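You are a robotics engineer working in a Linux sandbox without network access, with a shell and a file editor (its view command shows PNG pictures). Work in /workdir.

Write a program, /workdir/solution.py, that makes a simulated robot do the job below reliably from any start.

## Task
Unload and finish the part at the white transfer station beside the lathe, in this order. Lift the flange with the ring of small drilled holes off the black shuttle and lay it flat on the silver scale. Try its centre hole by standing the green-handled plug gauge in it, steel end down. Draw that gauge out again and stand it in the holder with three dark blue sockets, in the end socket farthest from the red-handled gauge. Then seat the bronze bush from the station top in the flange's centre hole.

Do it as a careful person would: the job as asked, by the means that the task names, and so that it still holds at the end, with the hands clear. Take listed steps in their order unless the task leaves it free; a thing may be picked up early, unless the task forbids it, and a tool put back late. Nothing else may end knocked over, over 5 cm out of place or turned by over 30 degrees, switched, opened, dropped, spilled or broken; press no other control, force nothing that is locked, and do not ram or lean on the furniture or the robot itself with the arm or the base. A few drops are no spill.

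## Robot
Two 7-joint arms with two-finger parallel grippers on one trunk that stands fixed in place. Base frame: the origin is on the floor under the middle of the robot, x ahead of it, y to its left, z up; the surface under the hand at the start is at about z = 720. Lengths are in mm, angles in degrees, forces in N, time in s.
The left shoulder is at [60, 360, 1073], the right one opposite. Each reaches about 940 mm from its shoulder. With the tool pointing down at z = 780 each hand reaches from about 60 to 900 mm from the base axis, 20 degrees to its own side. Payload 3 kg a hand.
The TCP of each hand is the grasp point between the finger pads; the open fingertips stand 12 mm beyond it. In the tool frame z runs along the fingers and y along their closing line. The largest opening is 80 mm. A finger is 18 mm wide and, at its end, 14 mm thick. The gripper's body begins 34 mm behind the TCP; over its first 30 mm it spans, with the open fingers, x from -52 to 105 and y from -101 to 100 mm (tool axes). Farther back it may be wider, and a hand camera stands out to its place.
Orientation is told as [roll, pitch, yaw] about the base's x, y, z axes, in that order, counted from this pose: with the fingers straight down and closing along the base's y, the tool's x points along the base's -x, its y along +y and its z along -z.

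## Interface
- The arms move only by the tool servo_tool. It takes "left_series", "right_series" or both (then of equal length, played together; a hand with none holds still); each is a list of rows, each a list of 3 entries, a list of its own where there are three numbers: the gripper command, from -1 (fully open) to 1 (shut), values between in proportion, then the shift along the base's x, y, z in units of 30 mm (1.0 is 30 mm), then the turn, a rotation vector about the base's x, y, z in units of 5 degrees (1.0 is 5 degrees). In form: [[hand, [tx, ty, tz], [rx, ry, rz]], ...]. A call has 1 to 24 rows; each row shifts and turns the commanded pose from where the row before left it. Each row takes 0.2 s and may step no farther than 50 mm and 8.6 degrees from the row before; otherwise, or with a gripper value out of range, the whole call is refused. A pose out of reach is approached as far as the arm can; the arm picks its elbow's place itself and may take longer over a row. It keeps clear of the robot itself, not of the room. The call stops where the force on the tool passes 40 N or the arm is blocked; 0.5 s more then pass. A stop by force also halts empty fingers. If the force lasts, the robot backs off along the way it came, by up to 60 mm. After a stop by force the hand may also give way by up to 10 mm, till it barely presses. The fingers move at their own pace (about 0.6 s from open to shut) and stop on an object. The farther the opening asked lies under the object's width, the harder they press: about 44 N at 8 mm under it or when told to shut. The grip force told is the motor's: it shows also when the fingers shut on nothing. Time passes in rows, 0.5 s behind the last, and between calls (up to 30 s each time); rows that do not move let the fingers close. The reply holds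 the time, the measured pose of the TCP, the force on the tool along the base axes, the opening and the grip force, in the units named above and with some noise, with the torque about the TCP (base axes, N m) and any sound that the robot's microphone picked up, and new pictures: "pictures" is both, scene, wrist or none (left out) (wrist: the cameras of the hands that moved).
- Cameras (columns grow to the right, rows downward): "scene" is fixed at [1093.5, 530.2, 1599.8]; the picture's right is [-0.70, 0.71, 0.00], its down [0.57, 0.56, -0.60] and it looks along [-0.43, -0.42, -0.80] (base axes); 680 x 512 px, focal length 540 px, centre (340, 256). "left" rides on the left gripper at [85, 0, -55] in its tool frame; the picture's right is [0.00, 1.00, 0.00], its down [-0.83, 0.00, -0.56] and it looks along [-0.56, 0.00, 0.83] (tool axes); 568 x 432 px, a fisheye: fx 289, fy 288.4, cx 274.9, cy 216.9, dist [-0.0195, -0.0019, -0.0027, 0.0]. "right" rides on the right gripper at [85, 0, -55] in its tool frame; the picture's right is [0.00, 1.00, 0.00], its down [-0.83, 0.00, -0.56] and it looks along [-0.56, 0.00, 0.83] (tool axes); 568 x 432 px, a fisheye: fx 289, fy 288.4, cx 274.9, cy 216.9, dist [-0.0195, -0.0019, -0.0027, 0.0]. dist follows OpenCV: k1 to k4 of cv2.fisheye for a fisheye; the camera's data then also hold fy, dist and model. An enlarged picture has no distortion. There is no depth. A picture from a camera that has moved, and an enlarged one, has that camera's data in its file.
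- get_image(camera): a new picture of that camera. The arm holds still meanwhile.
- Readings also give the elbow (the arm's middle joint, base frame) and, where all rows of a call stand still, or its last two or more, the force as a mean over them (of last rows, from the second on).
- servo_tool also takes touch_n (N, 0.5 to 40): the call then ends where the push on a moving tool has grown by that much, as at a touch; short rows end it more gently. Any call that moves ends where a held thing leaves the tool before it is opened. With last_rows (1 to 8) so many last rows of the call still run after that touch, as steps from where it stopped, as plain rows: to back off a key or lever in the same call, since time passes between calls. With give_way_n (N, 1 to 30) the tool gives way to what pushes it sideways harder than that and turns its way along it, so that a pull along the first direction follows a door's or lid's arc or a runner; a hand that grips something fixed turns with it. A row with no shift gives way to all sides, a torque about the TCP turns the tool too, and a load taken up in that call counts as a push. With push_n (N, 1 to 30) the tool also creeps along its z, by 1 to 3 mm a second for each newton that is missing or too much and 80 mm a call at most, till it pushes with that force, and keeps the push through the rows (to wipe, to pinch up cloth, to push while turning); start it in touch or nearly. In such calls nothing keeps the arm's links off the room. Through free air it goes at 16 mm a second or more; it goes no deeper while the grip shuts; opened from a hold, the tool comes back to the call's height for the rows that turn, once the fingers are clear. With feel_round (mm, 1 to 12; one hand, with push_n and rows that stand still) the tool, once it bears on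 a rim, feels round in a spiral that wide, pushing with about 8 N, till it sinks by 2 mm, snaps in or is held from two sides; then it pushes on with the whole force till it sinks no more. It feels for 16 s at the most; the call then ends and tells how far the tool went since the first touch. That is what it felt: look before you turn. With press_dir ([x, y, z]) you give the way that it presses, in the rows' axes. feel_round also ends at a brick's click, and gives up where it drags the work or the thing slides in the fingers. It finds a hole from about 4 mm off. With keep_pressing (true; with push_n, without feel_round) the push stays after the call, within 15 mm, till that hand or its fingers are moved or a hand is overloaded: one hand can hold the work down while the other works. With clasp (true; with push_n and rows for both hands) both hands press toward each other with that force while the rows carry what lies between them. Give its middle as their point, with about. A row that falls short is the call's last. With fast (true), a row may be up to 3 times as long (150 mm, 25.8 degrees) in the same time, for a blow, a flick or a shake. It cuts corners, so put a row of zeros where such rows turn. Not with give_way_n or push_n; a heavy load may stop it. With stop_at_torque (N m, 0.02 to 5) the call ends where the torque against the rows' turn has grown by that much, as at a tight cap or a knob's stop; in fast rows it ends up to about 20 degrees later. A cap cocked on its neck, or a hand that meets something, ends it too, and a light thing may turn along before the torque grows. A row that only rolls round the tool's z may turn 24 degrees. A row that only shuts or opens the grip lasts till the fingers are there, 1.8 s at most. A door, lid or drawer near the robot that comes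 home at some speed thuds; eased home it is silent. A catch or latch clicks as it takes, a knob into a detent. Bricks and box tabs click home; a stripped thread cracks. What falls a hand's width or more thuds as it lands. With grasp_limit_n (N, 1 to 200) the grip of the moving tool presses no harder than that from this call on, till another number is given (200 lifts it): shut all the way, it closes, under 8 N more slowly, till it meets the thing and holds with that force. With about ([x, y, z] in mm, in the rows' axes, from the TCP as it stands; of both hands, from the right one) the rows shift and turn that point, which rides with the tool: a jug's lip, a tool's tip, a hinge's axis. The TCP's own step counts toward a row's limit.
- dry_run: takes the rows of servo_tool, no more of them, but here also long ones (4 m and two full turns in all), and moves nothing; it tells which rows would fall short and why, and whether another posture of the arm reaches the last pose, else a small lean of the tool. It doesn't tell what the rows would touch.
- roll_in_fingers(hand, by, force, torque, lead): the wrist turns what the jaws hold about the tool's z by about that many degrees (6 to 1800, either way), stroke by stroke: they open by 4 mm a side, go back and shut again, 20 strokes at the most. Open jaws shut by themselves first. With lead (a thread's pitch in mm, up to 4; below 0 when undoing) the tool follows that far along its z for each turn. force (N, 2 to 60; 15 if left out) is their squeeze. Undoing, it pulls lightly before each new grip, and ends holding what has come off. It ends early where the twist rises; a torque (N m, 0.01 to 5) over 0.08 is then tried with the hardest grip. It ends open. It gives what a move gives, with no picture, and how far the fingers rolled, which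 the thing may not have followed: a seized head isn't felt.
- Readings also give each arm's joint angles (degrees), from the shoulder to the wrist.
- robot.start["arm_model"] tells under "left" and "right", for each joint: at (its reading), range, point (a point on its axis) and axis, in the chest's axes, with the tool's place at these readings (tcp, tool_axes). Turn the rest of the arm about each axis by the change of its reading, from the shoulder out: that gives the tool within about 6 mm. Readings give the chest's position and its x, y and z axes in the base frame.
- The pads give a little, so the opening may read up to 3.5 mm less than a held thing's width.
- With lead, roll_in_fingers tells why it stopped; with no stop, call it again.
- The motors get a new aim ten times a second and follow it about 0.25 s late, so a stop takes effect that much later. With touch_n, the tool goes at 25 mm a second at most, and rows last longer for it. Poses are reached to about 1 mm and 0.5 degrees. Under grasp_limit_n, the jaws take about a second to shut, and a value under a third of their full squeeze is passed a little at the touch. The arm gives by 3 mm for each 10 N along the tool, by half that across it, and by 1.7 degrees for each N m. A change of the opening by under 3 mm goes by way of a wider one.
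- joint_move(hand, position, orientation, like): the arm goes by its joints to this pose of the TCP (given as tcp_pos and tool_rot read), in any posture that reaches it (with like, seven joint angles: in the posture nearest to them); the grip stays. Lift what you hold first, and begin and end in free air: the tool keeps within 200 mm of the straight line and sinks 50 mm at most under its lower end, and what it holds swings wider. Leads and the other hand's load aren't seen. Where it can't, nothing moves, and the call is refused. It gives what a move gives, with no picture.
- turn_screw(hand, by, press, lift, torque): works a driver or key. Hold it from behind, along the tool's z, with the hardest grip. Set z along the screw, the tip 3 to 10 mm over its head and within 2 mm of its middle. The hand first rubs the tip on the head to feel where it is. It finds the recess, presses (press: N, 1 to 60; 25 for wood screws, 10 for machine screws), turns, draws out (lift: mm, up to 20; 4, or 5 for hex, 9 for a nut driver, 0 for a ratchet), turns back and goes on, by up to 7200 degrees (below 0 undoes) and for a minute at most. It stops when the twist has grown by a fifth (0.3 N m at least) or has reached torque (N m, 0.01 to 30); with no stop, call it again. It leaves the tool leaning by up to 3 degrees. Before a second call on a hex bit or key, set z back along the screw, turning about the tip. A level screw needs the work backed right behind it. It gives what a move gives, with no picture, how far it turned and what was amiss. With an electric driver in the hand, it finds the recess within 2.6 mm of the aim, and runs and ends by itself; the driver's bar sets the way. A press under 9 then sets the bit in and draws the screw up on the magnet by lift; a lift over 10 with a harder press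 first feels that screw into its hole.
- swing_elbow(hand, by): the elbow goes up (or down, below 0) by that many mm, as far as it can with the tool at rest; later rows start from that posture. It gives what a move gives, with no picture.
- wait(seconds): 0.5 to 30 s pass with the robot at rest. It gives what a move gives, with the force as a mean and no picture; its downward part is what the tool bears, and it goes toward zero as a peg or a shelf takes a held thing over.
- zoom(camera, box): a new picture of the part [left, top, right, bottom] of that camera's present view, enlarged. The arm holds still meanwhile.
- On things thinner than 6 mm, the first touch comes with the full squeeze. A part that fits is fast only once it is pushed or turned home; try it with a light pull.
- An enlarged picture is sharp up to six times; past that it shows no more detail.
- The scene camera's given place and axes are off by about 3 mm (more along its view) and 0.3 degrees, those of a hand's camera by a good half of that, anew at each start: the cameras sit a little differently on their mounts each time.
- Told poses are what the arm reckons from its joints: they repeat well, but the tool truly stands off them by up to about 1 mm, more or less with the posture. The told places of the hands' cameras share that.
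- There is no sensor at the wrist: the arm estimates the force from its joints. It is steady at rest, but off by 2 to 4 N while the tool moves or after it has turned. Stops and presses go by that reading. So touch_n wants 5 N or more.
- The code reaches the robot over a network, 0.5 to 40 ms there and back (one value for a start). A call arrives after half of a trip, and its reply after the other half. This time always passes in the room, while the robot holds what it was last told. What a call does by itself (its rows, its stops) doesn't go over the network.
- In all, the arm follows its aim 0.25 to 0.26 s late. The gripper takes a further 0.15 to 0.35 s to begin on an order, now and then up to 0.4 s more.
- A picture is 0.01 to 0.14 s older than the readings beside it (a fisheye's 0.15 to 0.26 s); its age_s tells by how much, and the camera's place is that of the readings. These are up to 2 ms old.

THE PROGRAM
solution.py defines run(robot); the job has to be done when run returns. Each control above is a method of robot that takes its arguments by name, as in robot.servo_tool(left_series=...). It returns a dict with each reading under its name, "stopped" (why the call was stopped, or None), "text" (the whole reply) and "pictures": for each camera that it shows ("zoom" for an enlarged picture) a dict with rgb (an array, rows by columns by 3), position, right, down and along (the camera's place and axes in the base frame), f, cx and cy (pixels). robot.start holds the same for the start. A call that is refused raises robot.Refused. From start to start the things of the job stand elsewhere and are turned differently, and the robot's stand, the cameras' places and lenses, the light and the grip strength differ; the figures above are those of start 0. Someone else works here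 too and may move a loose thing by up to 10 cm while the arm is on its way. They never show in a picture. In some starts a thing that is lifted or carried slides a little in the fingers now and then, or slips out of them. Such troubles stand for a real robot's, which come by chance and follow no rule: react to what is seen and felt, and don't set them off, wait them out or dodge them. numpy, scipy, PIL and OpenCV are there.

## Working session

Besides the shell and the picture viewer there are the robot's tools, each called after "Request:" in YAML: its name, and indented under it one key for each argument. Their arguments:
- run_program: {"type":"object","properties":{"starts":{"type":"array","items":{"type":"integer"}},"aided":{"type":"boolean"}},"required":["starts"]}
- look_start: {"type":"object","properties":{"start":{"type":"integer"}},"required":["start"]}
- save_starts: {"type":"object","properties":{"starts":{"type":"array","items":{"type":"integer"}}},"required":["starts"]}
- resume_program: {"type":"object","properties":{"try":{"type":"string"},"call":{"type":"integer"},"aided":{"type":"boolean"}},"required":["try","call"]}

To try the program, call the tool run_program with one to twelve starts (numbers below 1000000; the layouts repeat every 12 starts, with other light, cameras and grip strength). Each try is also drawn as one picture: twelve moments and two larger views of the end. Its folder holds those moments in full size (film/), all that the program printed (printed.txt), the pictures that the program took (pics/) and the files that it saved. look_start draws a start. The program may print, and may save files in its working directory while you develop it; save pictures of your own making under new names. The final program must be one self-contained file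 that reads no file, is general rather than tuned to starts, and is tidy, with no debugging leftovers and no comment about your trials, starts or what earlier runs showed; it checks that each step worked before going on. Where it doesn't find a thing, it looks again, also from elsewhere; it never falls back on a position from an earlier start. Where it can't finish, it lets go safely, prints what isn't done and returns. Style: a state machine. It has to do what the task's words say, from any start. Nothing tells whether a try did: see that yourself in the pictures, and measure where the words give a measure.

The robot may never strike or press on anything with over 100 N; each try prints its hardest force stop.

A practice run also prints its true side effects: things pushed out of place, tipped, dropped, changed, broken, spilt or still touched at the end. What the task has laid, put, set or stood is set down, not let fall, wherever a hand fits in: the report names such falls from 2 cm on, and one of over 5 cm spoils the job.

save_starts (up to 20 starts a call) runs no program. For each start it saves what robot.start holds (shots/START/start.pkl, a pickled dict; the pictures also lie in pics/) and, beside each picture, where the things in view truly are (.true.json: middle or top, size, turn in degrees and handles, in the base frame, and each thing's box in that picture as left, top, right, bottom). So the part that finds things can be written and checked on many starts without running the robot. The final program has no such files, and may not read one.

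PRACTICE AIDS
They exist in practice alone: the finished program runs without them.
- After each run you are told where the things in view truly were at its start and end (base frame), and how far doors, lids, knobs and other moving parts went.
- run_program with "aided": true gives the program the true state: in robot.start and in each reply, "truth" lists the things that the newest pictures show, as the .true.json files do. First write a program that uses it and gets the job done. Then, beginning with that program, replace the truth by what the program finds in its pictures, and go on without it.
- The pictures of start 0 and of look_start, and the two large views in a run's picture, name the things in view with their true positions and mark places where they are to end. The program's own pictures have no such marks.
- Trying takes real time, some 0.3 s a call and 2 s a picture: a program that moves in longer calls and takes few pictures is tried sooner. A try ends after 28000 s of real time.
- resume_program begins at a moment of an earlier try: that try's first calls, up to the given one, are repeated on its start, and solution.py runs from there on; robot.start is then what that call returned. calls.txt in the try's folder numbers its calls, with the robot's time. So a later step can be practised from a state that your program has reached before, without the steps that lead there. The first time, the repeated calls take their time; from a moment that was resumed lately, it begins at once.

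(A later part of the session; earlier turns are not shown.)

```bash
cd /workdir/dev; cat src/30_models*; cat src/20_vision*
```

```text
# ---------------------------------------------------------------- the station and its things

# A thing's own frame has its origin in the middle of its foot, and z up.  The station's frame
# lies on its top under the middle of the shuttle, with x along the rails, away from the holder.
STATION_TOP, STATION_X, STATION_Y = 720.0, (-542.0, 223.0), (-372.0, 190.0)
SHUTTLE_PIN = 62.0
FLANGE_RADIUS, RECESS_RADIUS, HUB_RADIUS, MOUTH_RADIUS = 89.4, 55.4, 32.0, 15.9
FLANGE_TOP, BORE_MOUTH, HUB_TOP = 32.0, 26.0, 24.0
GAUGE_TOP, HANDLE_TOP, HANDLE_RADIUS = 115.0, 113.0, 9.0
PLUG_TOP, PLUG_LEAD, PLUG_RADIUS = 34.0, 0.5, 14.7
BUSH_TOP, COLLAR_EDGE, COLLAR_SEAT, SLEEVE_LEAD = 28.0, 27.0, 25.0, 0.5
COLLAR_RADIUS, SLEEVE_RADIUS, LINING_RADIUS = 17.9, 14.85, 10.4
GAUGE_LIE, BUSH_LIE = 94.0, 83.0                    # their tilts when they lie on their sides
SCALE_HALF, SCALE_TOP, TARE_KEY = (85.0, 110.0), 18.0, (56.0, -86.0)
SOCKET_PITCH, SOCKET_TOP, SOCKET_FLOOR, SOCKET_OUTER, SOCKET_INNER = 58.0, 33.0, 8.0, 27.5, 16.25

TABLE, BASE_PLATE = STATION_FLOORS = [box(STATION_X, STATION_Y, (-700, 0)), box((-438, 138), (-90, 150), (0, 8.5))]
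STATION_SOLIDS = [
    box((-430, 118), (-68, -52), (0, 22)),          # rails
    box((-430, 118), (22, 38), (0, 22)),
    box((-61, 61), (-78, 80), (0, 40)),             # shuttle, its disc and its pin
    drum(42, (0, 44), y=-15),
    drum(14, (0, SHUTTLE_PIN), y=-15),
    box((-410, 88), (80, 128), (0, 62)),            # drive cylinder, carriage, cable chain, hose
    box((-30, 30), (55, 128), (0, 68)),
    box((-260, 90), (148, 182), (0, 22)),
    box((-405, -255), (128, 215), (20, 50), 30),
    box((-336, -298), (-282, -247), (0, 198)),      # post, with its bar and orange plate
    box((-495, -336), (-255, -246), (166, 190)),
    box((-507, -437), (-247, -242), (32, 188)),
    box((128, 170), (-335, -278), (0, 95)),         # valve block on its post, and slanted cylinder
    box((106, 195), (-335, -230), (95, 222)),
    box((135, 185), (-230, -150), (70, 185)),
    box((135, 185), (-150, -72), (50, 125)),
    box((135, 185), (-112, -72), (0, 50)),
]
FLANGE_RIM = drum(FLANGE_RADIUS, (HUB_TOP, FLANGE_TOP))
KEEP_OUT = [
    box((-545, -485), (105, 200), (0, 30)),         # the corner where a loose socket is kept
    box((-1900, -1190), (-540, -20), (-720, 1500)),  # the cabinet behind the robot
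]

# A shape gives its outline for an eye, the solids that hide parts of that outline, the colour
# channels that show it best, and how far (mm) a true edge may lie off the outline.
Shape = namedtuple("Shape", "outline core channels slack")

GREY = np.array([[0.33], [0.33], [0.33]])
GREEN = np.array([[-0.9, 0.2], [1.2, 0.2], [-0.3, 0.2]])
RED = np.array([[0.9, 0.2], [-0.45, 0.2], [-0.45, 0.2]])
BRONZE = np.array([[0.6, 0.15], [0.4, 0.15], [-1.0, 0.15]])
BLUE = np.array([[-0.7, 0.33], [0.0, 0.33], [1.2, 0.33]])


def rectangle(xs, ys, z, shade=0, count=20):
    return polygon([(xs[i], ys[j], z) for i, j in ((0, 0), (1, 0), (1, 1), (0, 1))], shade, count)


def near_arc(radius, z, eye):
    outline = ring(radius, z)
    return outline[facing(outline, eye)]


def station_outline(eye):
    return np.vstack([
        rectangle(STATION_X, STATION_Y, 0),
        edge((-438, 150, 6), (-438, -90, 6), -1, 24), edge((-438, -90, 6), (-90, -90, 6), -1, 30),
        *(edge((-425, y, 24), (-110, y, 24), shade, 14)
          for y, shade in ((-68, 1), (-52, -1), (22, 1), (38, -1))),
        *(edge((x, -244, 40), (x, -244, 180), 0, 12) for x in (-508, -436))])


def flange_outline(eye):
    return np.vstack([ring(FLANGE_RADIUS, FLANGE_TOP - 0.5), near_arc(FLANGE_RADIUS, HUB_TOP, eye),
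                      ring(RECESS_RADIUS, FLANGE_TOP, -1, 72), ring(MOUTH_RADIUS, BORE_MOUTH, 0, 24)])


def gauge_outline(eye):
    corners = HANDLE_RADIUS * heading(60.0 * np.arange(6))
    lit = facing(polygon(corners, count=1), eye)
    lines = [edge(corners[k] + UP * PLUG_TOP, corners[k] + UP * HANDLE_TOP, -1 if lit[k] else 1, 20)
             for k in range(6) if lit[k] != lit[k - 1]]
    cap = polygon(corners + UP * HANDLE_TOP, count=5)
    return np.vstack([*lines, cap[facing(cap, eye) != (eye[2] > GAUGE_TOP)],
                      ring(PLUG_RADIUS, PLUG_TOP, 0, 36), near_arc(PLUG_RADIUS, PLUG_LEAD, eye),
                      flanks(PLUG_RADIUS, (PLUG_LEAD, PLUG_TOP), eye, 5)])


def bush_outline(eye):
    if eye[2] > BUSH_TOP / 2:
        rings = [ring(COLLAR_RADIUS, COLLAR_EDGE), ring(LINING_RADIUS, BUSH_TOP, 0, 36),
                 near_arc(SLEEVE_RADIUS, SLEEVE_LEAD, eye)]
    else:
        rings = [ring(COLLAR_RADIUS, COLLAR_SEAT), ring(LINING_RADIUS, 0.0, 0, 36),
                 ring(SLEEVE_RADIUS, SLEEVE_LEAD)]
    return np.vstack([*rings, flanks(SLEEVE_RADIUS, (SLEEVE_LEAD, COLLAR_SEAT), eye, 8 if abs(unit(eye)[2]) > 0.5 else 20)])


def scale_outline(eye):
    sides = rectangle(*np.outer(SCALE_HALF, (-1, 1)), SCALE_TOP, count=24)
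    return np.vstack([sides[np.any(np.abs(sides[:, :2]) < np.subtract(SCALE_HALF, 14.0), axis=1)],
                      rectangle((-30, 30), (-97, -73), SCALE_TOP, count=6), ring(9, SCALE_TOP, -1, 28, *TARE_KEY)])


def holder_outline(eye):
    return np.vstack([ring(radius, SOCKET_TOP, shade, 32, x) for x in SOCKET_PITCH * np.arange(-1, 2)
                      for radius, shade in ((SOCKET_OUTER, 0), (SOCKET_INNER, -1))])


def finger_outline(eye):
    return np.vstack([line for side in (-1, 1) for line in (
        edge((9, side * 48.8, -5), (9, side * 48.8, 9), -side, 14),
        edge((-8, side * 47.3, -6.2), (8, side * 47.3, -6.2), -side, 10),
        edge((9, side * 44, 9.8), (9, side * 52, 9.8), 0, 8))])


STATION = Shape(station_outline, [], GREY, 2.5)
OPEN_FINGERS = Shape(finger_outline, [], GREY, 0.3)

# A model has a shape, the solids that it fills and a hull of points on which it can come to rest;
# maybe also a paint that shows at its spots.
Model = namedtuple("Model", "shape solids hull paint spots", defaults=(None, None))


def hoops(*sections):
    return np.vstack([ring(radius, z, count=12)[:, :3] for radius, z in sections])


def gauge_model(channels, paint):
    core = [drum(7.2, (PLUG_TOP, HANDLE_TOP - 1)), drum(PLUG_RADIUS - 1, (2, PLUG_TOP - 1))]
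    solids = [drum(HANDLE_RADIUS, (0, GAUGE_TOP)), drum(PLUG_RADIUS, (0, PLUG_TOP))]
    hull = hoops((PLUG_RADIUS, 0), (PLUG_RADIUS, PLUG_TOP), *((8, z) for z in (55, 70, 85, 100, 113)))
    spots = edge(UP * 45, UP * 105)[:, :3]
    return Model(Shape(gauge_outline, core, channels, 0.7), solids, hull, paint, spots)


FLANGE, SCALE, HOLDER, RED_GAUGE, GAUGE, BUSH = "flange", "scale", "holder", "red gauge", "green gauge", "bush"
CARRIED = (FLANGE, GAUGE, BUSH)
MODELS = {
    FLANGE: Model(Shape(flange_outline, [], GREY, 0.8),
                  [drum(FLANGE_RADIUS, (HUB_TOP - 2, BORE_MOUTH)), drum(HUB_RADIUS, (0, HUB_TOP))],
                  hoops((HUB_RADIUS, 0), (FLANGE_RADIUS, HUB_TOP), (FLANGE_RADIUS, FLANGE_TOP))),
    SCALE: Model(Shape(scale_outline, [], np.c_[GREY, GREEN[:, 0]], 1.8),
                 [box(*np.outer(SCALE_HALF, (-1, 1)), (0, SCALE_TOP), 15)],
                 lattice(np.linspace(-70, 70, 6), np.linspace(-95, 95, 8))),
    RED_GAUGE: gauge_model(RED, Paint(0, 13, 0.35)),
    GAUGE: gauge_model(GREEN, Paint(138, 28, 0.3)),
    HOLDER: Model(Shape(holder_outline, [], BLUE, 0.8),
                  [box((-86, 86), (-28, 28), (0, SOCKET_TOP), 28), box((-90, 90), (-35, 35), (0, SOCKET_FLOOR))],
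                  lattice(np.linspace(-80, 80, 8), (-25, 0, 25)), Paint(220, 30, 0.12),
                  np.vstack([ring(22, SOCKET_TOP, 0, 12, x) for x in SOCKET_PITCH * np.arange(-1, 2)])[:, :3]),
    BUSH: Model(Shape(bush_outline, [drum(17.3, (25.5, 26.5)), drum(14.0, (1.5, 27))], BRONZE, 0.5),
                [drum(COLLAR_RADIUS, (0, BUSH_TOP))],
                hoops((SLEEVE_RADIUS, 0), (COLLAR_RADIUS, COLLAR_SEAT), (COLLAR_RADIUS, BUSH_TOP)),
                Paint(36, 12, 0.25), hoops((13, 3), (13, 15), (14, COLLAR_EDGE))),
}


# ---------------------------------------------------------------- pictures

def colour_cast(picture):
    """The tint of a camera and its light, taking most of the workshop to be grey."""
    colours = picture["rgb"].reshape(-1, 3).astype(float)
    colours = colours[(colours.min(axis=1) > 15) & (colours.max(axis=1) < 245)]
    return np.median(colours / colours.mean(axis=1, keepdims=True), axis=0)


class View:
    """A picture with its camera, and the solids that stand in its way."""

    def __init__(self, picture, eye, cast=1.0, blockers=()):
        self.rgb = (picture["rgb"] / cast).astype(np.float32)
        self.eye = np.asarray(eye, float)
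        self.axes = np.array([picture["right"], picture["down"], picture["along"]], float)
        self.focal = np.array([picture["f"], picture.get("fy", picture["f"])])
        self.centre = np.array([picture["cx"], picture["cy"]]) - 0.5
        fisheye = picture.get("model") == "fisheye"
        self.lens = np.r_[np.asarray(picture["dist"])[::-1], 1.0] if fisheye else None
        self.size = np.array(self.rgb.shape[1::-1])
        self.blockers = list(blockers)
        self.smooth = cv2.GaussianBlur(self.rgb, (0, 0), 0.8)
        self.hsv = cv2.cvtColor(self.smooth / 255, cv2.COLOR_RGB2HSV)

    def toward(self, point, radius, solids):
        """This view with just those blockers and solids that may hide something near a point."""
        line = np.linspace(self.eye, point, 60)
        view = copy.copy(self)
        view.blockers = [solid for solid in [*self.blockers, *solids]
                         if np.any(solid.distance(line) < np.linspace(12, radius + 12, 60))]
        return view

    def pixels(self, points):
        local = (points - self.eye) @ self.axes.T
        across, depth = local[..., :2], local[..., 2:]
        if self.lens is None:
            return self.centre + self.focal * across / np.maximum(depth, 1.0)
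        off = np.linalg.norm(across, axis=-1, keepdims=True) + 1e-9
        angle = np.minimum(np.arctan2(off, depth), 1.6)
        return self.centre + self.focal * across / off * angle * np.polyval(self.lens, angle ** 2)

    def rays(self, pixels):
        across = (pixels - self.centre) / self.focal
        off = np.linalg.norm(across, axis=-1, keepdims=True) + 1e-9
        angle = np.arctan(off)
        if self.lens is not None:
            for _ in range(8):
                angle = off / np.polyval(self.lens, angle ** 2)
        return np.concatenate([across / off * np.sin(angle), np.cos(angle)], axis=-1) @ self.axes

    def at_height(self, pixels, z):
        rays = self.rays(pixels)
        return self.eye + rays * (z - self.eye[2]) / np.minimum(rays[..., 2:], -1e-3)

    def grain(self, point):
        """Millimetres to a pixel at that point."""
        return np.linalg.norm(point - self.eye, axis=-1) / self.focal[0]

    def frames(self, points):
        pixels = self.pixels(points)
        inside = np.all((pixels > 2) & (pixels < self.size - 3), axis=-1)
        if self.lens is not None:
            inside &= np.linalg.norm((pixels - self.centre) / self.focal, axis=-1) < 1.0
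        return inside

    def sees(self, points, solids=()):
        seen = self.frames(points)
        for solid in [*self.blockers, *solids]:
            seen[seen] = ~solid.hides(self.eye, points[seen])
        return seen

    def sample(self, pixels, image=None):
        image = self.smooth if image is None else image
        return cv2.remap(image, pixels.astype(np.float32), None, cv2.INTER_LINEAR,
                         borderMode=cv2.BORDER_REPLICATE)


class Paint(namedtuple("Paint", "hue spread saturation")):
    def shows(self, hsv):
        hue, saturation, value = np.moveaxis(hsv, -1, 0)
        return ((np.abs(wrap(hue - self.hue)) < self.spread) & (saturation > self.saturation)
                & (saturation * value > 0.015)).astype(np.uint8)


# An outline is an array of edge points, each [x, y, z, tangent x, y, z, shade].  With shade 1
# the side to the left of the tangent is the brighter one, with -1 the darker, with 0 either.

def ring(radius, z, shade=0, count=48, x=0.0, y=0.0):
    angles = np.arange(count) * 360.0 / count
    return np.c_[radius * heading(angles) + [x, y, z], heading(angles + 90), np.full(count, shade)]


def edge(a, b, shade=0, count=10):
    a, b = np.asarray(a, float), np.asarray(b, float)
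    points = a + (np.arange(count)[:, None] + 0.5) / count * (b - a)
    return np.c_[points, np.tile(unit(b - a), (count, 1)), np.full(count, shade)]


def polygon(corners, shade=0, count=10):
    return np.vstack([edge(a, b, shade, count) for a, b in zip(corners, np.roll(corners, -1, 0))])


def facing(outline, eye):
    """Which points of an anticlockwise level outline have their outer wall toward the eye."""
    return dot(np.cross(outline[:, 3:6], UP), eye - outline[:, :3]) > 0


def flanks(radius, zs, eye, count=8):
    """The two silhouette lines of a cylinder about z."""
    spread = np.degrees(np.arccos(min(1.0, radius / (np.hypot(*eye[:2]) + 1e-9))))
    feet = radius * heading(bearing(eye) + np.array([-spread, spread]))
    return np.vstack([edge(p + UP * zs[0], p + UP * zs[1], 0, count) for p in feet])


Match = namedtuple("Match", "view points normals pixels misses weights")
Fit = namedtuple("Fit", "frame score")
NO_FIT = Fit(np.eye(4), 0.0)


def best_fit(fits):
    return max(fits, key=lambda fit: fit.score, default=NO_FIT)


def unless_outdone(fit, rival, margin):
    return rival if rival.score > fit.score + margin else fit


def match_edges(view, shape, place, reach):
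    """Find, within reach, the picture's edge for each visible outline point of a shape."""
    eye = (view.eye - origin_of(place)) @ place[:3, :3]
    outline = shape.outline(eye)
    points = carry_points(place, outline[:, :3])
    seen = view.sees(points, placed(shape.core, place))
    if seen.sum() < 6:
        return None
    outline, points = outline[seen], points[seen]
    pixels = view.pixels(points)
    tangents = unit(view.pixels(points + 0.1 * outline[:, 3:6] @ place[:3, :3].T) - pixels)
    normals = tangents[:, ::-1] * [1, -1]
    span = float(np.clip(reach / np.median(view.grain(points)), 2.0, 40.0))
    steps = np.arange(-np.ceil(span) - 1.5, np.ceil(span) + 1.6, 0.5)
    line = pixels[:, None] + steps[:, None] * normals[:, None]
    profile = sum(view.sample(line + k * tangents[:, None]) for k in (-1.5, 0, 1.5)) / 3
    change = (profile[:, 4:] - profile[:, :-4]) @ shape.channels
    steps = steps[2:-2]
    shade = outline[:, 6:]
    strength = np.where(shade == 0, np.linalg.norm(change, axis=-1), shade * change[..., 0])
    before, middle, after = strength[:, :-2], strength[:, 1:-1], strength[:, 2:]
    peaks = (middle >= before) & (middle > after) & (middle > 1.5)
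    merit = peaks * np.sqrt(middle.clip(0)) * np.exp(-0.7 * (steps[1:-1] / span) ** 2)
    best = np.arange(len(points)), merit.argmax(axis=1)
    bend = np.minimum(before[best] - 2 * middle[best] + after[best], -1e-6)
    misses = steps[1:-1][best[1]] + np.clip(0.25 * (before[best] - after[best]) / bend, -0.5, 0.5)
    found = pixels + misses[:, None] * normals
    ends = view.sample(found[:, None] + np.array([[-2.0], [2.0]]) * tangents[:, None]) @ shape.channels
    askew = np.linalg.norm(ends[:, 1] - ends[:, 0], axis=-1) / 2 / middle[best].clip(1e-3)
    weights = peaks[best] * np.clip(middle[best] / 5.0, 0, 1) * np.clip(2.2 - 2 * askew, 0, 1)
    return Match(view, outline[:, :3], normals, found, misses, weights)


def nudged(place, change):
    return place @ frame(change[:3], turn(change[3:]))


def fit_shape(views, shape, guess, freedom, reach):
    """Lay a shape's outline on the edges in the views.

    freedom tells how far the shape may be off the guess, along and about its own axes.
    The score is the share of the visible outline that lies on an edge.
    """
    freedom = np.asarray(freedom, float)
    free = np.flatnonzero(freedom)
    change = np.zeros(6)

    def misses_at(trial):
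        place = nudged(guess, trial)
        return np.concatenate([dot(m.view.pixels(carry_points(place, m.points)) - m.pixels, m.normals)
                               for m in matches])

    for share in (1.0, 0.7, 0.45, 0.25, 0.12, 0.0):
        matches = [match_edges(view, shape, nudged(guess, change), max(reach * share, 0.8))
                   for view in views]
        matches = [m for m in matches if m]
        if not matches:
            return Fit(guess, 0.0)
        weights = np.concatenate([m.weights for m in matches])
        misses = misses_at(change)
        slopes = np.stack([(misses_at(change + 0.01 * np.eye(6)[k]) - misses) / 0.01 for k in free], 1)
        for _ in range(4):
            spread = max(0.5, 1.2 * np.median(np.abs(misses[weights >= np.median(weights)])))
            trust = weights / (1 + (misses / spread) ** 2) ** 2 / spread ** 2
            prior = freedom[free] ** -2.0
            step = -np.linalg.solve(slopes.T @ (slopes * trust[:, None]) + np.diag(prior),
                                    slopes.T @ (trust * misses) + prior * change[free])
            change[free] += step
            misses = misses + slopes @ step
    place = nudged(guess, change)
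    slack = np.concatenate([np.full(len(m.points), max(1.1, shape.slack / m.view.grain(origin_of(place))))
                            for m in matches])
    return Fit(place, float(np.mean(weights * (np.abs(misses) < slack))))


def edge_maps(image, valid, count=24):
    """How clearly the image brightens in each of count directions, then the same for either sense."""
    slope = np.dstack([cv2.Sobel(image, -1, 1, 0), cv2.Sobel(image, -1, 0, 1)])
    strength = np.linalg.norm(slope, axis=-1)
    clarity = valid * strength / (strength + 3 * np.median(strength[valid]) + 1.0)
    agreement = unit(slope) @ heading(np.arange(count) * 360.0 / count)[:, :2].T.astype(np.float32)
    maps = cv2.dilate(clarity[..., None] * (10 * agreement - 9).clip(0), np.ones((3, 3)))
    maps = np.moveaxis(maps, -1, 0)
    return np.ascontiguousarray([maps, np.maximum(maps, np.roll(maps, count // 2, axis=0))])


def sweep(view, shape, plane, xs, ys, yaws, cell, count):
    """The likeliest places for a shape that stands level within a rectangle of a plane."""
    outline = shape.outline(UP * 1e4)
    top = np.median(outline[:, 2])
    outline = outline[np.abs(outline[:, 2] - top) < 2 * cell]
    rim = int(np.hypot(outline[:, 0], outline[:, 1]).max() / cell) + 2
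    along, across = (np.arange(low - rim * cell, high + rim * cell, cell) for low, high in (xs, ys))
    grid = np.stack(np.broadcast_arrays(along, across[:, None], top), axis=-1)
    points = carry_points(plane, grid.reshape(-1, 3))
    valid = view.frames(points).reshape(grid.shape[:2])
    if not valid.any():
        return []
    image = view.sample(view.pixels(points.reshape(grid.shape))) @ shape.channels[:, 0].astype(np.float32)
    maps = edge_maps(cv2.GaussianBlur(image, (0, 0), 0.7), valid)
    grid = grid[rim:-rim, rim:-rim] * [1, 1, 0]
    windows = np.lib.stride_tricks.sliding_window_view(maps, grid.shape[:2], axis=(2, 3))
    either = (outline[:, 6] == 0).astype(int)
    brighter = bearing(outline[:, 3:6]) + np.where(outline[:, 6] < 0, -90, 90)
    votes = []
    for yaw in yaws:
        cells = np.rint(carry_points(spin(yaw), outline[:, :3]) / cell).astype(int) + rim
        ways = np.rint((brighter + yaw) / 360 * maps.shape[1]).astype(int) % maps.shape[1]
        votes.append(sum(windows[index] for index in zip(either, ways, cells[:, 1], cells[:, 0])))
    best, best_yaw = np.max(votes, axis=0), np.argmax(votes, axis=0)
    places = []
    while len(places) < count and best.max() > 0.15 * len(outline):
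        peak = np.unravel_index(best.argmax(), best.shape)
        places.append(plane @ frame(grid[peak]) @ spin(yaws[best_yaw[peak]]))
        best[apart(grid, grid[peak]) < 5 * cell] = 0
    return places


def blobs(view, paint):
    """The pixels of each patch of this paint, the largest first."""
    mask = cv2.morphologyEx(paint.shows(view.hsv), cv2.MORPH_OPEN, np.ones((3, 3)))
    _, labels, stats, _ = cv2.connectedComponentsWithStats(mask)
    areas = stats[1:, cv2.CC_STAT_AREA]
    return [np.argwhere(labels == k + 1)[:, ::-1] for k in np.argsort(-areas)[:25] if areas[k] > 25]
```

```bash
cd /workdir/dev; sed -n 1,300p src/80_job.py
```

```text
# ---------------------------------------------------------------- the job

SETBACKS_ALLOWED = 14
SAG_ROOM = 12.0
# Small, then large slips of a held thing: how far it has swung, slid aside and sagged.
SLIPS = (np.vstack([combinations(range(-24, 25, 8), [0], range(-7, 29, 7)),
                    combinations((-10, 0, 10), (-12, -6, 6, 12), (-5, 0, 5))]),
         combinations(range(-96, 97, 12), (-8, 0, 8), range(-10, 21, 10)))
# A finger or a plug that has missed the bore is tried at these shifts along the camera's view.
RETRY_SHIFTS = (0.0, 0.8, -0.8, 0.0, 1.6, -1.6)
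LOOKOUT_HEIGHT = STATION_TOP + 255.0
LOOKOUTS = np.array([[-400, -120, 0], [-400, 80, 0], [-100, 40, 0], [-60, -240, 0], [-400, -330, 0]])


class Cell:
    """The robot at the station: it looks, and moves its arms clear of what it has seen."""

    def __init__(self, robot):
        self.robot = robot
        self.arms = [Arm(robot, name) for name in ("left", "right")]
        self.eyes = {arm: Camera(robot, arm.name, arm) for arm in self.arms}
        self.scene = Camera(robot, "scene")
        self.bench = Bench()
        self.held = self.hold = None

    def other(self, arm):
        return self.arms[arm is self.arms[0]]

    def nearer_arm(self, point):
        return min(self.arms, key=lambda arm: apart(arm.shoulder, point))

    def held_place(self):
        return self.arm.tool @ np.linalg.inv(self.hold)

    @property
    def cradling(self):
        return self.held == BUSH and grip_shift(BUSH, self.hold) > 0 and slant(-axis_of(self.hold)) < 40

    def check_grip(self):
        if self.held:
            least, most = HANDLING[self.held].widths
            if not least < self.arm.width < most:
                thing, self.held = self.held, None
                self.bench.forget(thing, middle_of(thing, self.held_place()))
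                raise Setback(f"the {thing} is not in the fingers")

    # Moving.

    def planner(self, arm):
        other = self.other(arm)
        load = load_of(self.held, self.hold) if self.held and arm is self.arm else NO_LOAD
        if self.held == GAUGE:
            load = np.vstack([load, load + [0, 0, SAG_ROOM, 0]])
        solids = self.bench.obstacles(self.held) + other.solids(other.pose)
        return Planner(arm, solids, max(arm.width, arm.opening), load)

    def went(self, stop):
        """Check that a move has run to its end, and that what was held still is."""
        self.check_grip()
        if stop:
            raise Setback(f"the arm did not get through ({stop})")

    def travel(self, arm, goal, short=0.0):
        """Go to a pose by a free way, slowly where there is little room; maybe stop short of it."""
        planner = self.planner(arm)
        if self.cradling and arm is self.arm:
            corners = planner.level_route(arm.aim, goal, TABLE.within(self.bench.station))
        else:
            corners = planner.route(arm.aim, goal)
        if corners is None:
            raise Setback(f"the {arm.name} arm finds no free way")
        poses = np.vstack([planner.paced(a, b) for a, b in zip(corners, corners[1:])])
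        poses = poses[:np.argmax(apart(poses, goal) < short) + 1] if short else poses
        self.went(arm.play([*poses, poses[-1]]))
        arm.raise_elbow()
        if np.abs(arm.pose - arm.aim).max() > 3:
            arm.aim = arm.pose

    def withdraw(self, enough=ROUTE_ROOM):
        """Go straight up till the hand and what it holds have enough room, or as far as that helps."""
        poses = shifted(self.arm.aim, np.outer(np.arange(0, 70, 5), UP))
        best = self.planner(self.arm).room(poses).clip(max=enough).argmax()
        if best:
            self.went(self.arm.slide(poses[best], pace=4))

    def park(self, arm):
        pose = np.r_[arm.shoulder + 520 * heading(20.0 * arm.side) + 10 * UP, 0, 0, 0]
        if np.abs(arm.aim - pose).max() > 10:
            self.travel(arm, pose)

    def engage(self, arm):
        """Make this the working arm, with the other out of its way."""
        self.park(self.other(arm))
        self.arm = arm

    # Looking.

    def take(self, camera):
        blockers = [solid for arm in self.arms for solid in
                    (placed(hand_solids(arm.width), arm.tool) if arm is camera.arm else arm.solids(arm.pose))]
        return camera.take(blockers)

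    def behind_load(self, view):
        if not self.held:
            return view
        view = copy.copy(view)
        view.blockers = view.blockers + placed(MODELS[self.held].solids, self.held_place())
        return view

    def glance(self, camera=None):
        """Take a view, with the working hand's camera if no other is named, and learn from it."""
        view = self.take(camera or self.eyes[self.arm])
        if self.held and not camera:
            self.measure_hold(view)
        self.bench.review(self.behind_load(view), [name for name in MODELS if name != self.held])
        return view

    def close_up(self, view, name, places):
        if name == FLANGE:
            return view
        return self.eyes[self.arm].enlarge(view, np.vstack([outline_points(name, place) for place in places]))

    def measure_hold(self, view):
        """See how the thing sits in the fingers: it may have slid, or swung about their closing line."""
        self.went(self.arm.play([self.arm.aim]))
        bench, name, place, tool = self.bench, self.held, self.held_place(), self.arm.tool
        views = [self.close_up(view, name, [place])]
        fit = unless_outdone(bench.track(views, name, place, 4, SETTLED),
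                             bench.track(views, name, place, 8, LOOSE), 0.12 if name == FLANGE else 0.05)
        for enough, slips in zip((SURE_SCORE, SURE_SCORE - 0.1), SLIPS):
            if fit.score > enough:
                break
            across = tool[:3, 1]
            guesses = [turned_about(origin_of(tool), turn(swing * across))
                       @ frame(aside * np.cross(across, UP) - sag * UP) @ place for swing, aside, sag in slips]
            views = [self.close_up(view, name, guesses)]
            rough = best_fit(bench.measure(views, name, guess, 5, PINCHED) for guess in guesses
                             if bench.exposure(view, name, guess) > 0.3)
            fit = unless_outdone(fit, bench.track(views, name, rough.frame, 4, LOOSE), 0.1)
        if fit.score > FIND_SCORE:
            self.hold = np.linalg.inv(untwisted(fit.frame, place)) @ tool

    def inspect(self, name, view):
        """Measure a thing that is close to the working hand."""
        place = self.bench.places[name]
        detail = self.close_up(view, name, [place])
        fit = self.bench.examine(self.behind_load(detail), name, place)
        if fit.score < KEEP_SCORE:
            self.bench.missing.add(name)
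            raise Setback(f"the {name} is not where it was seen")
        self.bench.note(name, fit.frame, detail.grain(origin_of(place)))
        return self.bench.places[name]

    def look_over(self, point, yaw=None):
        """Look down on a point from above all that stands on the station."""
        yaw = self.arm.aim[5] if yaw is None else yaw
        backs, yaws = combinations([0, 70, 140, 210], yaw + np.arange(-270, 271, 15)).T
        spots = np.r_[point[:2], LOOKOUT_HEIGHT] - backs[:, None] * heading(yaws)
        poses = np.c_[spots, 0 * yaws, 0 * yaws, yaws]
        costs = 3 * tightness(self.planner(self.arm).room(poses)) + 0.4 * backs + 0.3 * np.abs(yaws - yaw)
        if costs.min() < np.inf:
            self.travel(self.arm, poses[costs.argmin()])
        return self.glance()

    def search(self, names):
        """Look for those of the things that are missing: where they were, then all over the station."""
        def lost():
            return [name for name in names if name in self.bench.missing and name != self.held]

        if lost():
            self.glance(self.scene)
        points = [self.bench.last_seen[name] for name in lost() if name in self.bench.last_seen]
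        points += list(carry_points(self.bench.station, LOOKOUTS))
        for point in points:
            if lost():
                self.engage(self.arm if self.held else self.nearer_arm(point))
                self.look_over(point)
            if lost():
                self.glance(self.scene)
        if lost() and not self.held:
            self.park(self.arm)
            view = self.glance(self.scene)
            for point in points:
                self.bench.review(self.scene.enlarge(view, point + ring(230, 50)[:, :3]), lost())
        if lost():
            raise Setback(f"not found: {', '.join(lost())}")


class Job(Cell):
    """The state machine.  Each state is a method that returns the next state."""

    def __init__(self, robot):
        super().__init__(robot)
        self.steps = list(STEPS)
        self.setbacks = Counter()
        self.failed_poses = []
        self.misses = 0
        self.surveyed = self.centred = False
        self.way = self.rest = None

    def run(self):
        state = self.survey
        while state:
            try:
                state = state()
            except (Setback, self.robot.Refused) as setback:
                print(f"Setback while going to {self.step.words}: {setback}.")
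                state = self.retry(self.recover)

    def retry(self, state):
        self.setbacks[self.step] += 1
        return state if self.setbacks[self.step] <= SETBACKS_ALLOWED else self.give_up

    @property
    def step(self):
        return self.steps[0] if self.steps else STEPS[-1]

    @property
    def options(self):
        return Options(self.bench, self.step, [self.arm, self.other(self.arm)], self.failed_poses)

    @property
    def depth(self):
        return self.step.depth if self.way.support else 0.0

    @property
    def retry_shift(self):
        return RETRY_SHIFTS[self.misses % len(RETRY_SHIFTS)]

    def find_things(self):
        self.search([self.step.thing, self.step.support] + [RED_GAUGE] * (self.step is STOW_GAUGE))

    def in_hand(self):
        return [Way(0.0, self.arm, self.arm.aim, self.hold)]

    def best_way(self):
        self.find_things()
        if self.held:
            return self.options.best_way(self.in_hand())
        return self.options.way_from(self.bench.places[self.step.thing])

    def choose_way(self):
        way = self.best_way()
        if way.cost == np.inf:
            self.bench.missing.update([self.step.thing, self.step.support])
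            raise Setback(f"no hand can take the {self.step.thing} there")
        self.way = way
        self.engage(way.arm)

    def is_done(self, step):
        place = self.bench.places[step.thing]
        miss = origin_of(np.linalg.inv(seat_of(step, self.bench.places)) @ place)
        on_seat = scale_margin(miss) > -14 if step is LAY_FLANGE else np.hypot(*miss[:2]) < 7
        return on_seat and abs(miss[2]) < 5 and slant(axis_of(place)) < (5 if step is LAY_FLANGE else 10)

    def sight_home(self, rise=0.0):
        """Look at what is held and at its resting place; give the pose that brings them together."""
        view = self.glance()
        if self.depth:
            self.inspect(self.way.support, view)
            self.rest = frame(origin_of(seat_of(self.step, self.bench.places)), self.rest[:3, :3])
        home = self.arm.poses(self.rest @ self.hold)
        planner = self.options.planner(self.arm, self.hold, self.way.support)
        if planner.length(home, self.way.put) > 20 or planner.room(raised(home, rise)[None])[0] < 1:
            raise Setback(f"the {self.held} has slid, or its resting place has moved")
        return home

    def check_straddle(self, gap):
        """The open fingers barely span the flange: one may land beside the bore, or tip the flange by its rim."""
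        place = self.bench.places[FLANGE]
        if gap < 3:
            fit = self.bench.track([self.take(self.eyes[self.arm])], FLANGE, place, 8, LOOSE)
            if fit.score > KEEP_SCORE and slant(axis_of(np.linalg.inv(place) @ fit.frame)) < 6:
                self.misses = 0
                return
        _, side, height = origin_of(self.way.hold)
        beside_bore = abs(height + gap - FINGERTIP - BORE_MOUTH) < 3.5
        self.arm.trim += np.sign(side) * (-0.8 if beside_bore else 0.8)
        self.misses += 1
        raise Setback("a finger landed on the flange")

    # The states.

    def survey(self):
        """Find the station and the things on it."""
        views = [self.take(camera) for camera in (self.scene, *self.eyes.values())]
        for arm, yaw in itertools.product(self.arms, (-20, 15, -55)):
            if self.bench.find_station(views):
                break
            self.engage(arm)
            self.travel(arm, np.r_[arm.shoulder + 520 * heading(yaw * arm.side) + 30 * UP, 0, 0, yaw * arm.side])
            views = [self.take(camera) for camera in (self.scene, self.eyes[arm])]
        if self.bench.station is None:
            print("The station was not found.")
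            return self.give_up
        middle = carry_points(self.bench.station, np.array([[-260.0, -100.0, 0.0]]))[0]
        self.engage(self.nearer_arm(middle))
        overview = self.look_over(middle, bearing(self.bench.station[:3, 0]) - 90 * self.arm.side)
        fit = self.bench.fit_station([overview, *views[1:]], STANDING)
```

```bash
cd /workdir/dev; sed -n 300,600p src/80_job.py; cat src/60_robot.py
```

```text
        fit = self.bench.fit_station([overview, *views[1:]], STANDING)
        if fit.score > KEEP_SCORE:
            self.bench.station = fit.frame
        self.scene.correct(self.bench.station, self.bench.fit_station(views[:1], (8, 8, 8, 0, 0, 0)))
        for view in views[::-1]:
            self.bench.review(view, [name for name in MODELS if name in self.bench.missing])
        self.surveyed = True
        return self.locate

    def locate(self):
        """See where the step's things are now, and choose a hand and a hold."""
        way = self.best_way()
        point = self.bench.last_seen[self.step.thing]
        if way.cost == np.inf or self.setbacks[self.step]:
            self.engage(way.arm or self.nearer_arm(point))
            self.look_over(point, self.arm.aim[5] + 60 * (self.setbacks[self.step] % 3 - 1))
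        elif apart(way.arm.pose, way.pick) > 60:
            self.engage(way.arm)
            self.look_over(point, way.pick[5])
        if self.step.support == FLANGE and not self.is_done(LAY_FLANGE):
            self.steps.insert(0, LAY_FLANGE)
            return self.retry(self.verify)
        if self.step.thing != FLANGE and self.is_done(self.step):
            return self.verify
        self.choose_way()
        return self.approach

    def approach(self):
        """Bring the open fingers over the thing, and measure it from there."""
        thing, arm, way = self.step.thing, self.arm, self.way
        expected = self.bench.places[thing]
        arm.opening = HANDLING[thing].opening
        self.travel(arm, raised(way.pick, HOVER))
        seen = untwisted(self.inspect(thing, self.glance()), expected)
        if self.is_done(self.step) and thing != FLANGE:
            return self.verify
        pose = arm.poses(seen @ np.linalg.inv(expected) @ frame_of(way.pick))
        if has_fallen(thing, expected):
            pose[3:5] = way.pick[3:5]
        planner = self.options.planner(arm)
        if (planner.length(pose, way.pick) > 25 or axis_of(seen) @ axis_of(expected) < 0.95
                or planner.room(planner.line(arm.aim, pose)).min() < 2):
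            raise Setback(f"the {thing} or something near it is not where it was seen")
        self.way = way._replace(pick=pose)
        return self.grip

    def grip(self):
        """Lower the fingers round the thing and shut them."""
        thing, arm, pose = self.step.thing, self.arm, self.way.pick
        place = self.bench.places[thing]
        way_in = 25 * UP
        if thing == FLANGE:
            way_in = 28 * axis_of(place)
            pose = shifted(pose, frame_of(pose)[:3, :2] @ [self.retry_shift, arm.trim])
        self.failed_poses.append(pose)
        self.went(arm.slide(shifted(pose, 1.5 * way_in)))
        self.went(arm.settle(shifted(pose, way_in)))
        arrived = arm.feel(pose, within=4)
        if thing == FLANGE:
            self.check_straddle(np.linalg.norm(arm.pose[:3] - pose[:3]))
        if not arrived:
            raise Setback(f"the fingers met something before they were round the {thing}")
        arm.set_fingers(0.0, HANDLING[thing].squeeze)
        self.held, self.hold = thing, self.way.hold
        self.check_grip()
        self.failed_poses.pop()
        hanging = thing == GAUGE and slant(axis_of(self.held_place())) < 5
        return self.swing_up if hanging and has_fallen(thing, place) else self.lift

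    def swing_up(self):
        """Raise the handle of a fallen gauge in a light grip, so that it swings upright on its plug."""
        arm, place = self.arm, self.bench.places[GAUGE]
        hinge = unit(np.cross(axis_of(place), UP))
        pivot = origin_of(place) - PLUG_RADIUS * np.cross(hinge, axis_of(place))
        spoke = arm.pose[:3] - 4 * UP - pivot
        arc = turn(np.outer(np.linspace(0, slant(axis_of(place)), 36), hinge)) @ spoke - spoke
        paths = [shifted(arm.aim, arc * [share, share, 1.03]) for share in (0.9, 0.5, 0.0)]
        planner = self.options.planner(arm)
        arm.set_fingers(0.0, LIGHT_GRIP)
        self.went(arm.play(max(paths, key=lambda path: min(planner.room(path[4:]).min(), 10))))
        arm.set_fingers(0.0)
        return self.lift

    def lift(self):
        """Lift the thing clear, and see how it is held."""
        self.went(self.arm.slide(raised(self.arm.aim, LOW_LIFT if self.cradling else LIFT), pace=4))
        self.bench.forget(self.held, self.arm.pose[:3])
        self.glance()
        return self.carry

    def carry(self):
        """Bring the thing over its resting place, with a look ahead on the way."""
        for short in (150.0, 0.0):
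            self.choose_way()
            self.withdraw(LEAST_ROOM)
            self.travel(self.arm, raised(self.way.put, self.depth + LOW_LIFT if self.cradling else LIFT), short)
            if short:
                self.glance(self.scene)
                self.glance()
        self.rest = frame_of(self.way.put) @ np.linalg.inv(self.hold)
        return self.shift_grip if self.depth and grip_shift(self.held, self.hold) else self.align

    def shift_grip(self):
        """Stand the bush beside the bore, and take it by the collar, which leaves its sleeve free."""
        arm, rise = self.arm, grip_shift(BUSH, self.hold)
        self.sight_home(rise)
        ledge = self.rest @ LEDGE
        pose = arm.poses(ledge @ self.hold)
        self.went(arm.settle(raised(pose, 8)))
        stands = arm.feel(raised(pose, -3), within=7)
        self.went(None if stands else "the bush met something")
        arm.set_fingers(2 * COLLAR_RADIUS + 8)
        self.held = None
        self.bench.note(BUSH, ledge)
        self.went(arm.slide(raised(pose, grip_shift(BUSH, self.hold)), pace=4))
        arm.set_fingers(0.0)
        self.held, self.hold = BUSH, np.linalg.inv(ledge) @ arm.tool
        self.way = self.way._replace(put=raised(self.way.put, rise))
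        self.went(arm.slide(raised(arm.aim, 6), pace=3))
        return self.align

    def align(self):
        """Line the thing up just over its resting place, by sight."""
        arm, way = self.arm, self.way
        for _ in range(4):
            goal = raised(self.sight_home(), self.depth + 6)
            miss = np.linalg.norm(goal[:3] - arm.pose[:3])
            self.went(arm.settle(goal))
            if miss < 2.5 or not self.depth:
                break
        return self.check_scale if way.support == SCALE else self.enter if way.side else self.lower

    def check_scale(self):
        """Make sure that the scale is still under the flange; else go back to where it can be seen."""
        place = self.bench.places[SCALE]
        views = [self.behind_load(self.take(camera)) for camera in (self.eyes[self.arm], self.scene)]
        fit = self.bench.track(views, SCALE, place)
        there = fit.score > FIND_SCORE and apart(origin_of(fit.frame), origin_of(place)) < 8
        if not there and self.setbacks[self.step] < 4:
            self.bench.missing.add(SCALE)
            self.went(self.arm.slide(raised(self.way.put, LIFT)))
            self.travel(self.arm, self.way.pick)
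            raise Setback("the scale is not where it was seen")
        return self.lower

    def enter(self):
        """Dip the edge of the tilted thing into the bore, and right it against the bore's wall."""
        arm = self.arm
        mouth = self.rest @ frame([self.retry_shift, 0, self.depth])
        stages = np.vstack([np.linspace(a, b, 9) for a, b in zip(ENTRY_PATH, ENTRY_PATH[1:])])
        poses = [arm.poses(mouth @ entry(self.way.side, *stage) @ self.hold) for stage in stages]
        self.went(arm.settle(poses[0]))
        self.went(arm.play(poses))
        if arm.pose[2] > arm.aim[2] + 2.2:
            self.misses += 1
            raise Setback(f"the {self.held} stands on the edge of the bore")
        self.misses = 0
        return self.lower

    def lower(self):
        """Lower the thing until it bears on its support, or is well inside it."""
        arm = self.arm
        home = arm.poses(self.rest @ self.hold)
        down = arm.feel(raised(arm.aim, home[2] - 8 - arm.aim[2]), within=8 + max(self.depth - 9, 6),
                        forces=(10, 14, 19))
        self.check_grip()
        if not down:
            self.failed_poses.append(self.way.put)
            raise Setback(f"the {self.held} does not go down")
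        if self.way.side:
            dragged = frame((origin_of(self.held_place()) - origin_of(self.rest)) * [1, 1, 0])
            self.rest = dragged @ self.rest
            self.bench.note(FLANGE, dragged @ self.bench.places[FLANGE])
        return self.release

    def release(self):
        """Let go, and draw the fingers clear."""
        arm, thing = self.arm, self.held
        if self.depth:
            self.went(arm.slide(raised(arm.aim, 1.5)))
        arm.set_fingers(HANDLING[thing].opening)
        self.held = None
        self.bench.note(thing, self.rest if slant(axis_of(self.rest)) > 40 else frame(origin_of(self.rest)))
        if thing == BUSH and self.way.support:
            return self.press_home
        self.went(arm.slide(raised(arm.aim, HOVER), pace=5))
        if self.way.support:
            return self.verify
        self.glance()
        return self.retry(self.locate)

    def press_home(self):
        """Push the bush down with the fingertips until its collar bears."""
        arm = self.arm
        self.went(arm.slide(raised(arm.aim, 20), pace=5))
        arm.set_fingers(12.0)
        tip = carry_points(arm.tool, FINGERTIP * UP[None])[0]
        self.went(arm.slide(shifted(arm.aim, (origin_of(self.rest) - tip) * [1, 1, 0])))
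        arm.feel(raised(arm.aim, origin_of(self.rest)[2] + BUSH_TOP - 6 - tip[2]), within=8, forces=(14, 20))
        self.went(arm.slide(raised(arm.aim, HOVER - 10)))
        arm.set_fingers(FULL_OPENING)
        return self.verify

    def verify(self):
        """Check that the thing rests by itself where it should."""
        step = self.step
        self.robot.wait(seconds=1.5)
        if step is LAY_FLANGE:
            self.bench.missing.add(SCALE)
            self.inspect(FLANGE, self.look_over(self.bench.last_seen[FLANGE]))
        else:
            view = self.glance()
            self.inspect(step.thing, view)
            self.inspect(step.support, view)
        self.find_things()
        if not self.is_done(step):
            raise Setback(f"the {step.thing} does not rest where it should")
        if step is LAY_FLANGE and not self.centred and self.can_centre():
            self.centred = True
            return self.locate
        print(f"Done: {step.words}.")
        del self.steps[:1]
        return self.locate if self.steps else self.finish

    def can_centre(self):
        """Whether a new hold would bring the flange clearly nearer to the middle of the scale."""
        way = self.options.direct(self.options.picks(self.bench.places[FLANGE]))
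        if way.cost == np.inf:
            return False
        scale, flange = (origin_of(self.bench.places[name]) for name in (SCALE, FLANGE))
        return apart(origin_of(frame_of(way.put) @ np.linalg.inv(way.hold)), scale) < apart(flange, scale) - 20

    def recover(self):
        """Get clear, and take the step up again."""
        if not self.held:
            self.arm.set_fingers(max(self.arm.opening, HANDLING[self.step.thing].opening))
        self.withdraw()
        return self.carry if self.held else self.locate if self.surveyed else self.survey

    def finish(self):
        """Get clear, and see that all is still as it was left."""
        self.look_over(self.bench.last_seen[FLANGE])
        self.park(self.arm)
        self.glance(self.scene)
        self.steps = [step for step in (STOW_GAUGE, SEAT_BUSH) if not self.is_done(step)]
        if self.steps:
            raise Setback(f"the {self.step.thing} seems to have been moved")
        print("The job is done.")

    def give_up(self):
        """Set down what is held, get clear, and tell what is left."""
        arm, troubles = self.arm, (Setback, self.robot.Refused)
        if self.held:
            with contextlib.suppress(*troubles):
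                self.withdraw()
                way = self.options.stopover(self.in_hand(), dead_end=0.0)
                if way.cost < np.inf:
                    self.travel(arm, raised(way.put, HOVER))
            with contextlib.suppress(*troubles):
                arm.feel(raised(arm.aim, STATION_TOP - arm.aim[2]), within=0)
        with contextlib.suppress(*troubles):
            self.held = None
            arm.set_fingers(max(arm.opening, HANDLING[self.step.thing].opening))
            arm.slide(raised(arm.aim, HOVER), pace=5)
            self.park(arm)
        print("Not done: " + "; ".join(step.words for step in self.steps) + ".")


def run(robot):
    Job(robot).run()
# ---------------------------------------------------------------- arms and cameras

FULL_GRIP, GENTLE_GRIP, LIGHT_GRIP = 200.0, 8.0, 6.0
EXTRA_BERTH = 10.0      # that the forearm gives to things after each time the arm was blocked


class Setback(Exception):
    """Something did not go as it should; the job may try again."""


class Arm(Build):
    """Moves one arm and keeps its latest readings."""

    def __init__(self, robot, name):
        start = robot.start
        shoulder = np.array(start["arm_model"][name]["point"][1]) @ np.array(start["chest axes"])
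        super().__init__(start["chest position"] + shoulder, 1 if name == "left" else -1)
        self.robot, self.name = robot, name
        self.opening = FULL_OPENING
        self.trim = 0.0     # how far along the closing line the fingers go beyond what the camera tells
        self.read(start)
        self.aim = self.pose

    def read(self, reply):
        self.tool = frame_of([*reply[f"{self.name}_tcp_pos"], *reply[f"{self.name}_tool_rot"]])
        self.pose = self.poses(self.tool)
        self.width = reply[f"{self.name}_width"]
        self.elbow = np.array(reply[f"{self.name}_elbow"])

    def play(self, poses, **options):
        """Pass through the poses, one in each row.  Tell why the arm stopped early, if it did."""
        for first in range(0, len(poses), 24):
            part = np.array([self.aim, *poses[first:first + 24]])
            axes = Rotation.from_euler("xyz", part[:, 3:], degrees=True)
            turns = (axes[1:] * axes[:-1].inv()).as_rotvec(degrees=True)
            rows = [[1 - 2 * self.opening / FULL_OPENING, (step / 30).tolist(), (twist / 5).tolist()]
                    for step, twist in zip(np.diff(part[:, :3], axis=0), turns)]
            reply = self.robot.servo_tool(**{f"{self.name}_series": rows}, **options)
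            self.read(reply)
            self.aim = part[-1]
            lag = np.abs(self.pose - self.aim)
            if reply["stopped"] or lag[:3].max() > 15 or lag[3:].max() > 6:
                self.aim = self.pose
                if "blocked" in (reply["stopped"] or ""):
                    self.forearm = self.forearm + [0, 0, EXTRA_BERTH]
                return reply["stopped"] or "it fell short"
        return None

    def raise_elbow(self):
        """Bring the elbow up to where the planner takes it to be."""
        for _ in range(3):
            if np.linalg.norm(self.elbow - self.posture(self.pose).elbow) > 35:
                with contextlib.suppress(self.robot.Refused):
                    self.read(self.robot.swing_elbow(hand=self.name, by=100))

    def slide(self, goal, pace=8.0, **options):
        """Go straight to a pose, by that many mm in each row, and come to rest."""
        change = np.abs(goal - self.aim)
        rows = int(max(np.linalg.norm(change[:3]) / pace, change[3:].sum() / 3)) + 1
        return self.play([*np.linspace(self.aim, goal, rows + 1)[1:], goal], **options)

    def settle(self, goal):
        """Go to a pose nearby, and take out what error the arm leaves."""
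        for _ in range(3):
            stop = self.slide(goal)
            error = np.abs(self.pose - goal)
            if stop or (error[:3].max() < 0.6 and error[3:5].max() < 0.4):
                return stop
            self.aim = goal + 0.8 * (self.pose - goal)
        self.aim = goal
        return None

    def feel(self, goal, within, forces=(10.0, 13.0)):
        """Creep down to a pose until something is touched; tell whether that is near enough to it.

        The force is only an estimate, so a touch that comes too early is tried again.
        """
        for force in forces:
            self.slide(goal, pace=2.5, touch_n=force)
            near = np.linalg.norm(self.pose[:3] - goal[:3]) < within
            if self.pose[2] > self.aim[2] + 1.5:
                self.slide(raised(self.aim, self.pose[2] - self.aim[2]))
            if near:
                return True
        return False

    def set_fingers(self, opening, force=FULL_GRIP):
        self.opening = opening
        self.play([self.aim] * 4, grasp_limit_n=force)


class Camera:
    """Takes views, corrected for the camera's tint and for how it sits on its mount."""

    def __init__(self, robot, name, arm=None):
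        self.robot, self.name, self.arm = robot, name, arm
        self.first = robot.start["pictures"][name]
        self.cast = colour_cast(self.first)
        self.offset = np.zeros(3)
        if arm:
            view = self.view(self.first)
            guesses = [arm.tool @ frame([0.83 * k, y, -0.56 * k]) for k in (-3, 0, 3) for y in (-1.5, 1.5)]
            self.correct(arm.tool, best_fit(fit_shape([view], OPEN_FINGERS, guess, (3, 3, 3, 0, 0, 0), 4)
                                            for guess in guesses))

    def mount_axes(self):
        return self.arm.tool[:3, :3] if self.arm else np.eye(3)

    def correct(self, known, fit):
        """Shift the camera so that a thing of known place is seen there."""
        if fit.score > FIND_SCORE:
            self.offset += (origin_of(known) - origin_of(fit.frame)) @ self.mount_axes()

    def view(self, picture, blockers=()):
        return View(picture, picture["position"] + self.mount_axes() @ self.offset, self.cast, blockers)

    def take(self, blockers):
        return self.view(self.robot.get_image(camera=self.name)["pictures"][self.name], blockers)

    def enlarge(self, view, points):
        """An enlarged view of those of the points that the view has in its frame."""
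        pixels = view.pixels(points[view.frames(points)])
        if not len(pixels):
            return view
        corners = np.clip([pixels.min(axis=0) - 20, pixels.max(axis=0) + 20], 0, view.size)
        reply = self.robot.zoom(camera=self.name, box=[int(k) for k in corners.ravel()])
        return self.view(reply["pictures"]["zoom"], view.blockers)
```

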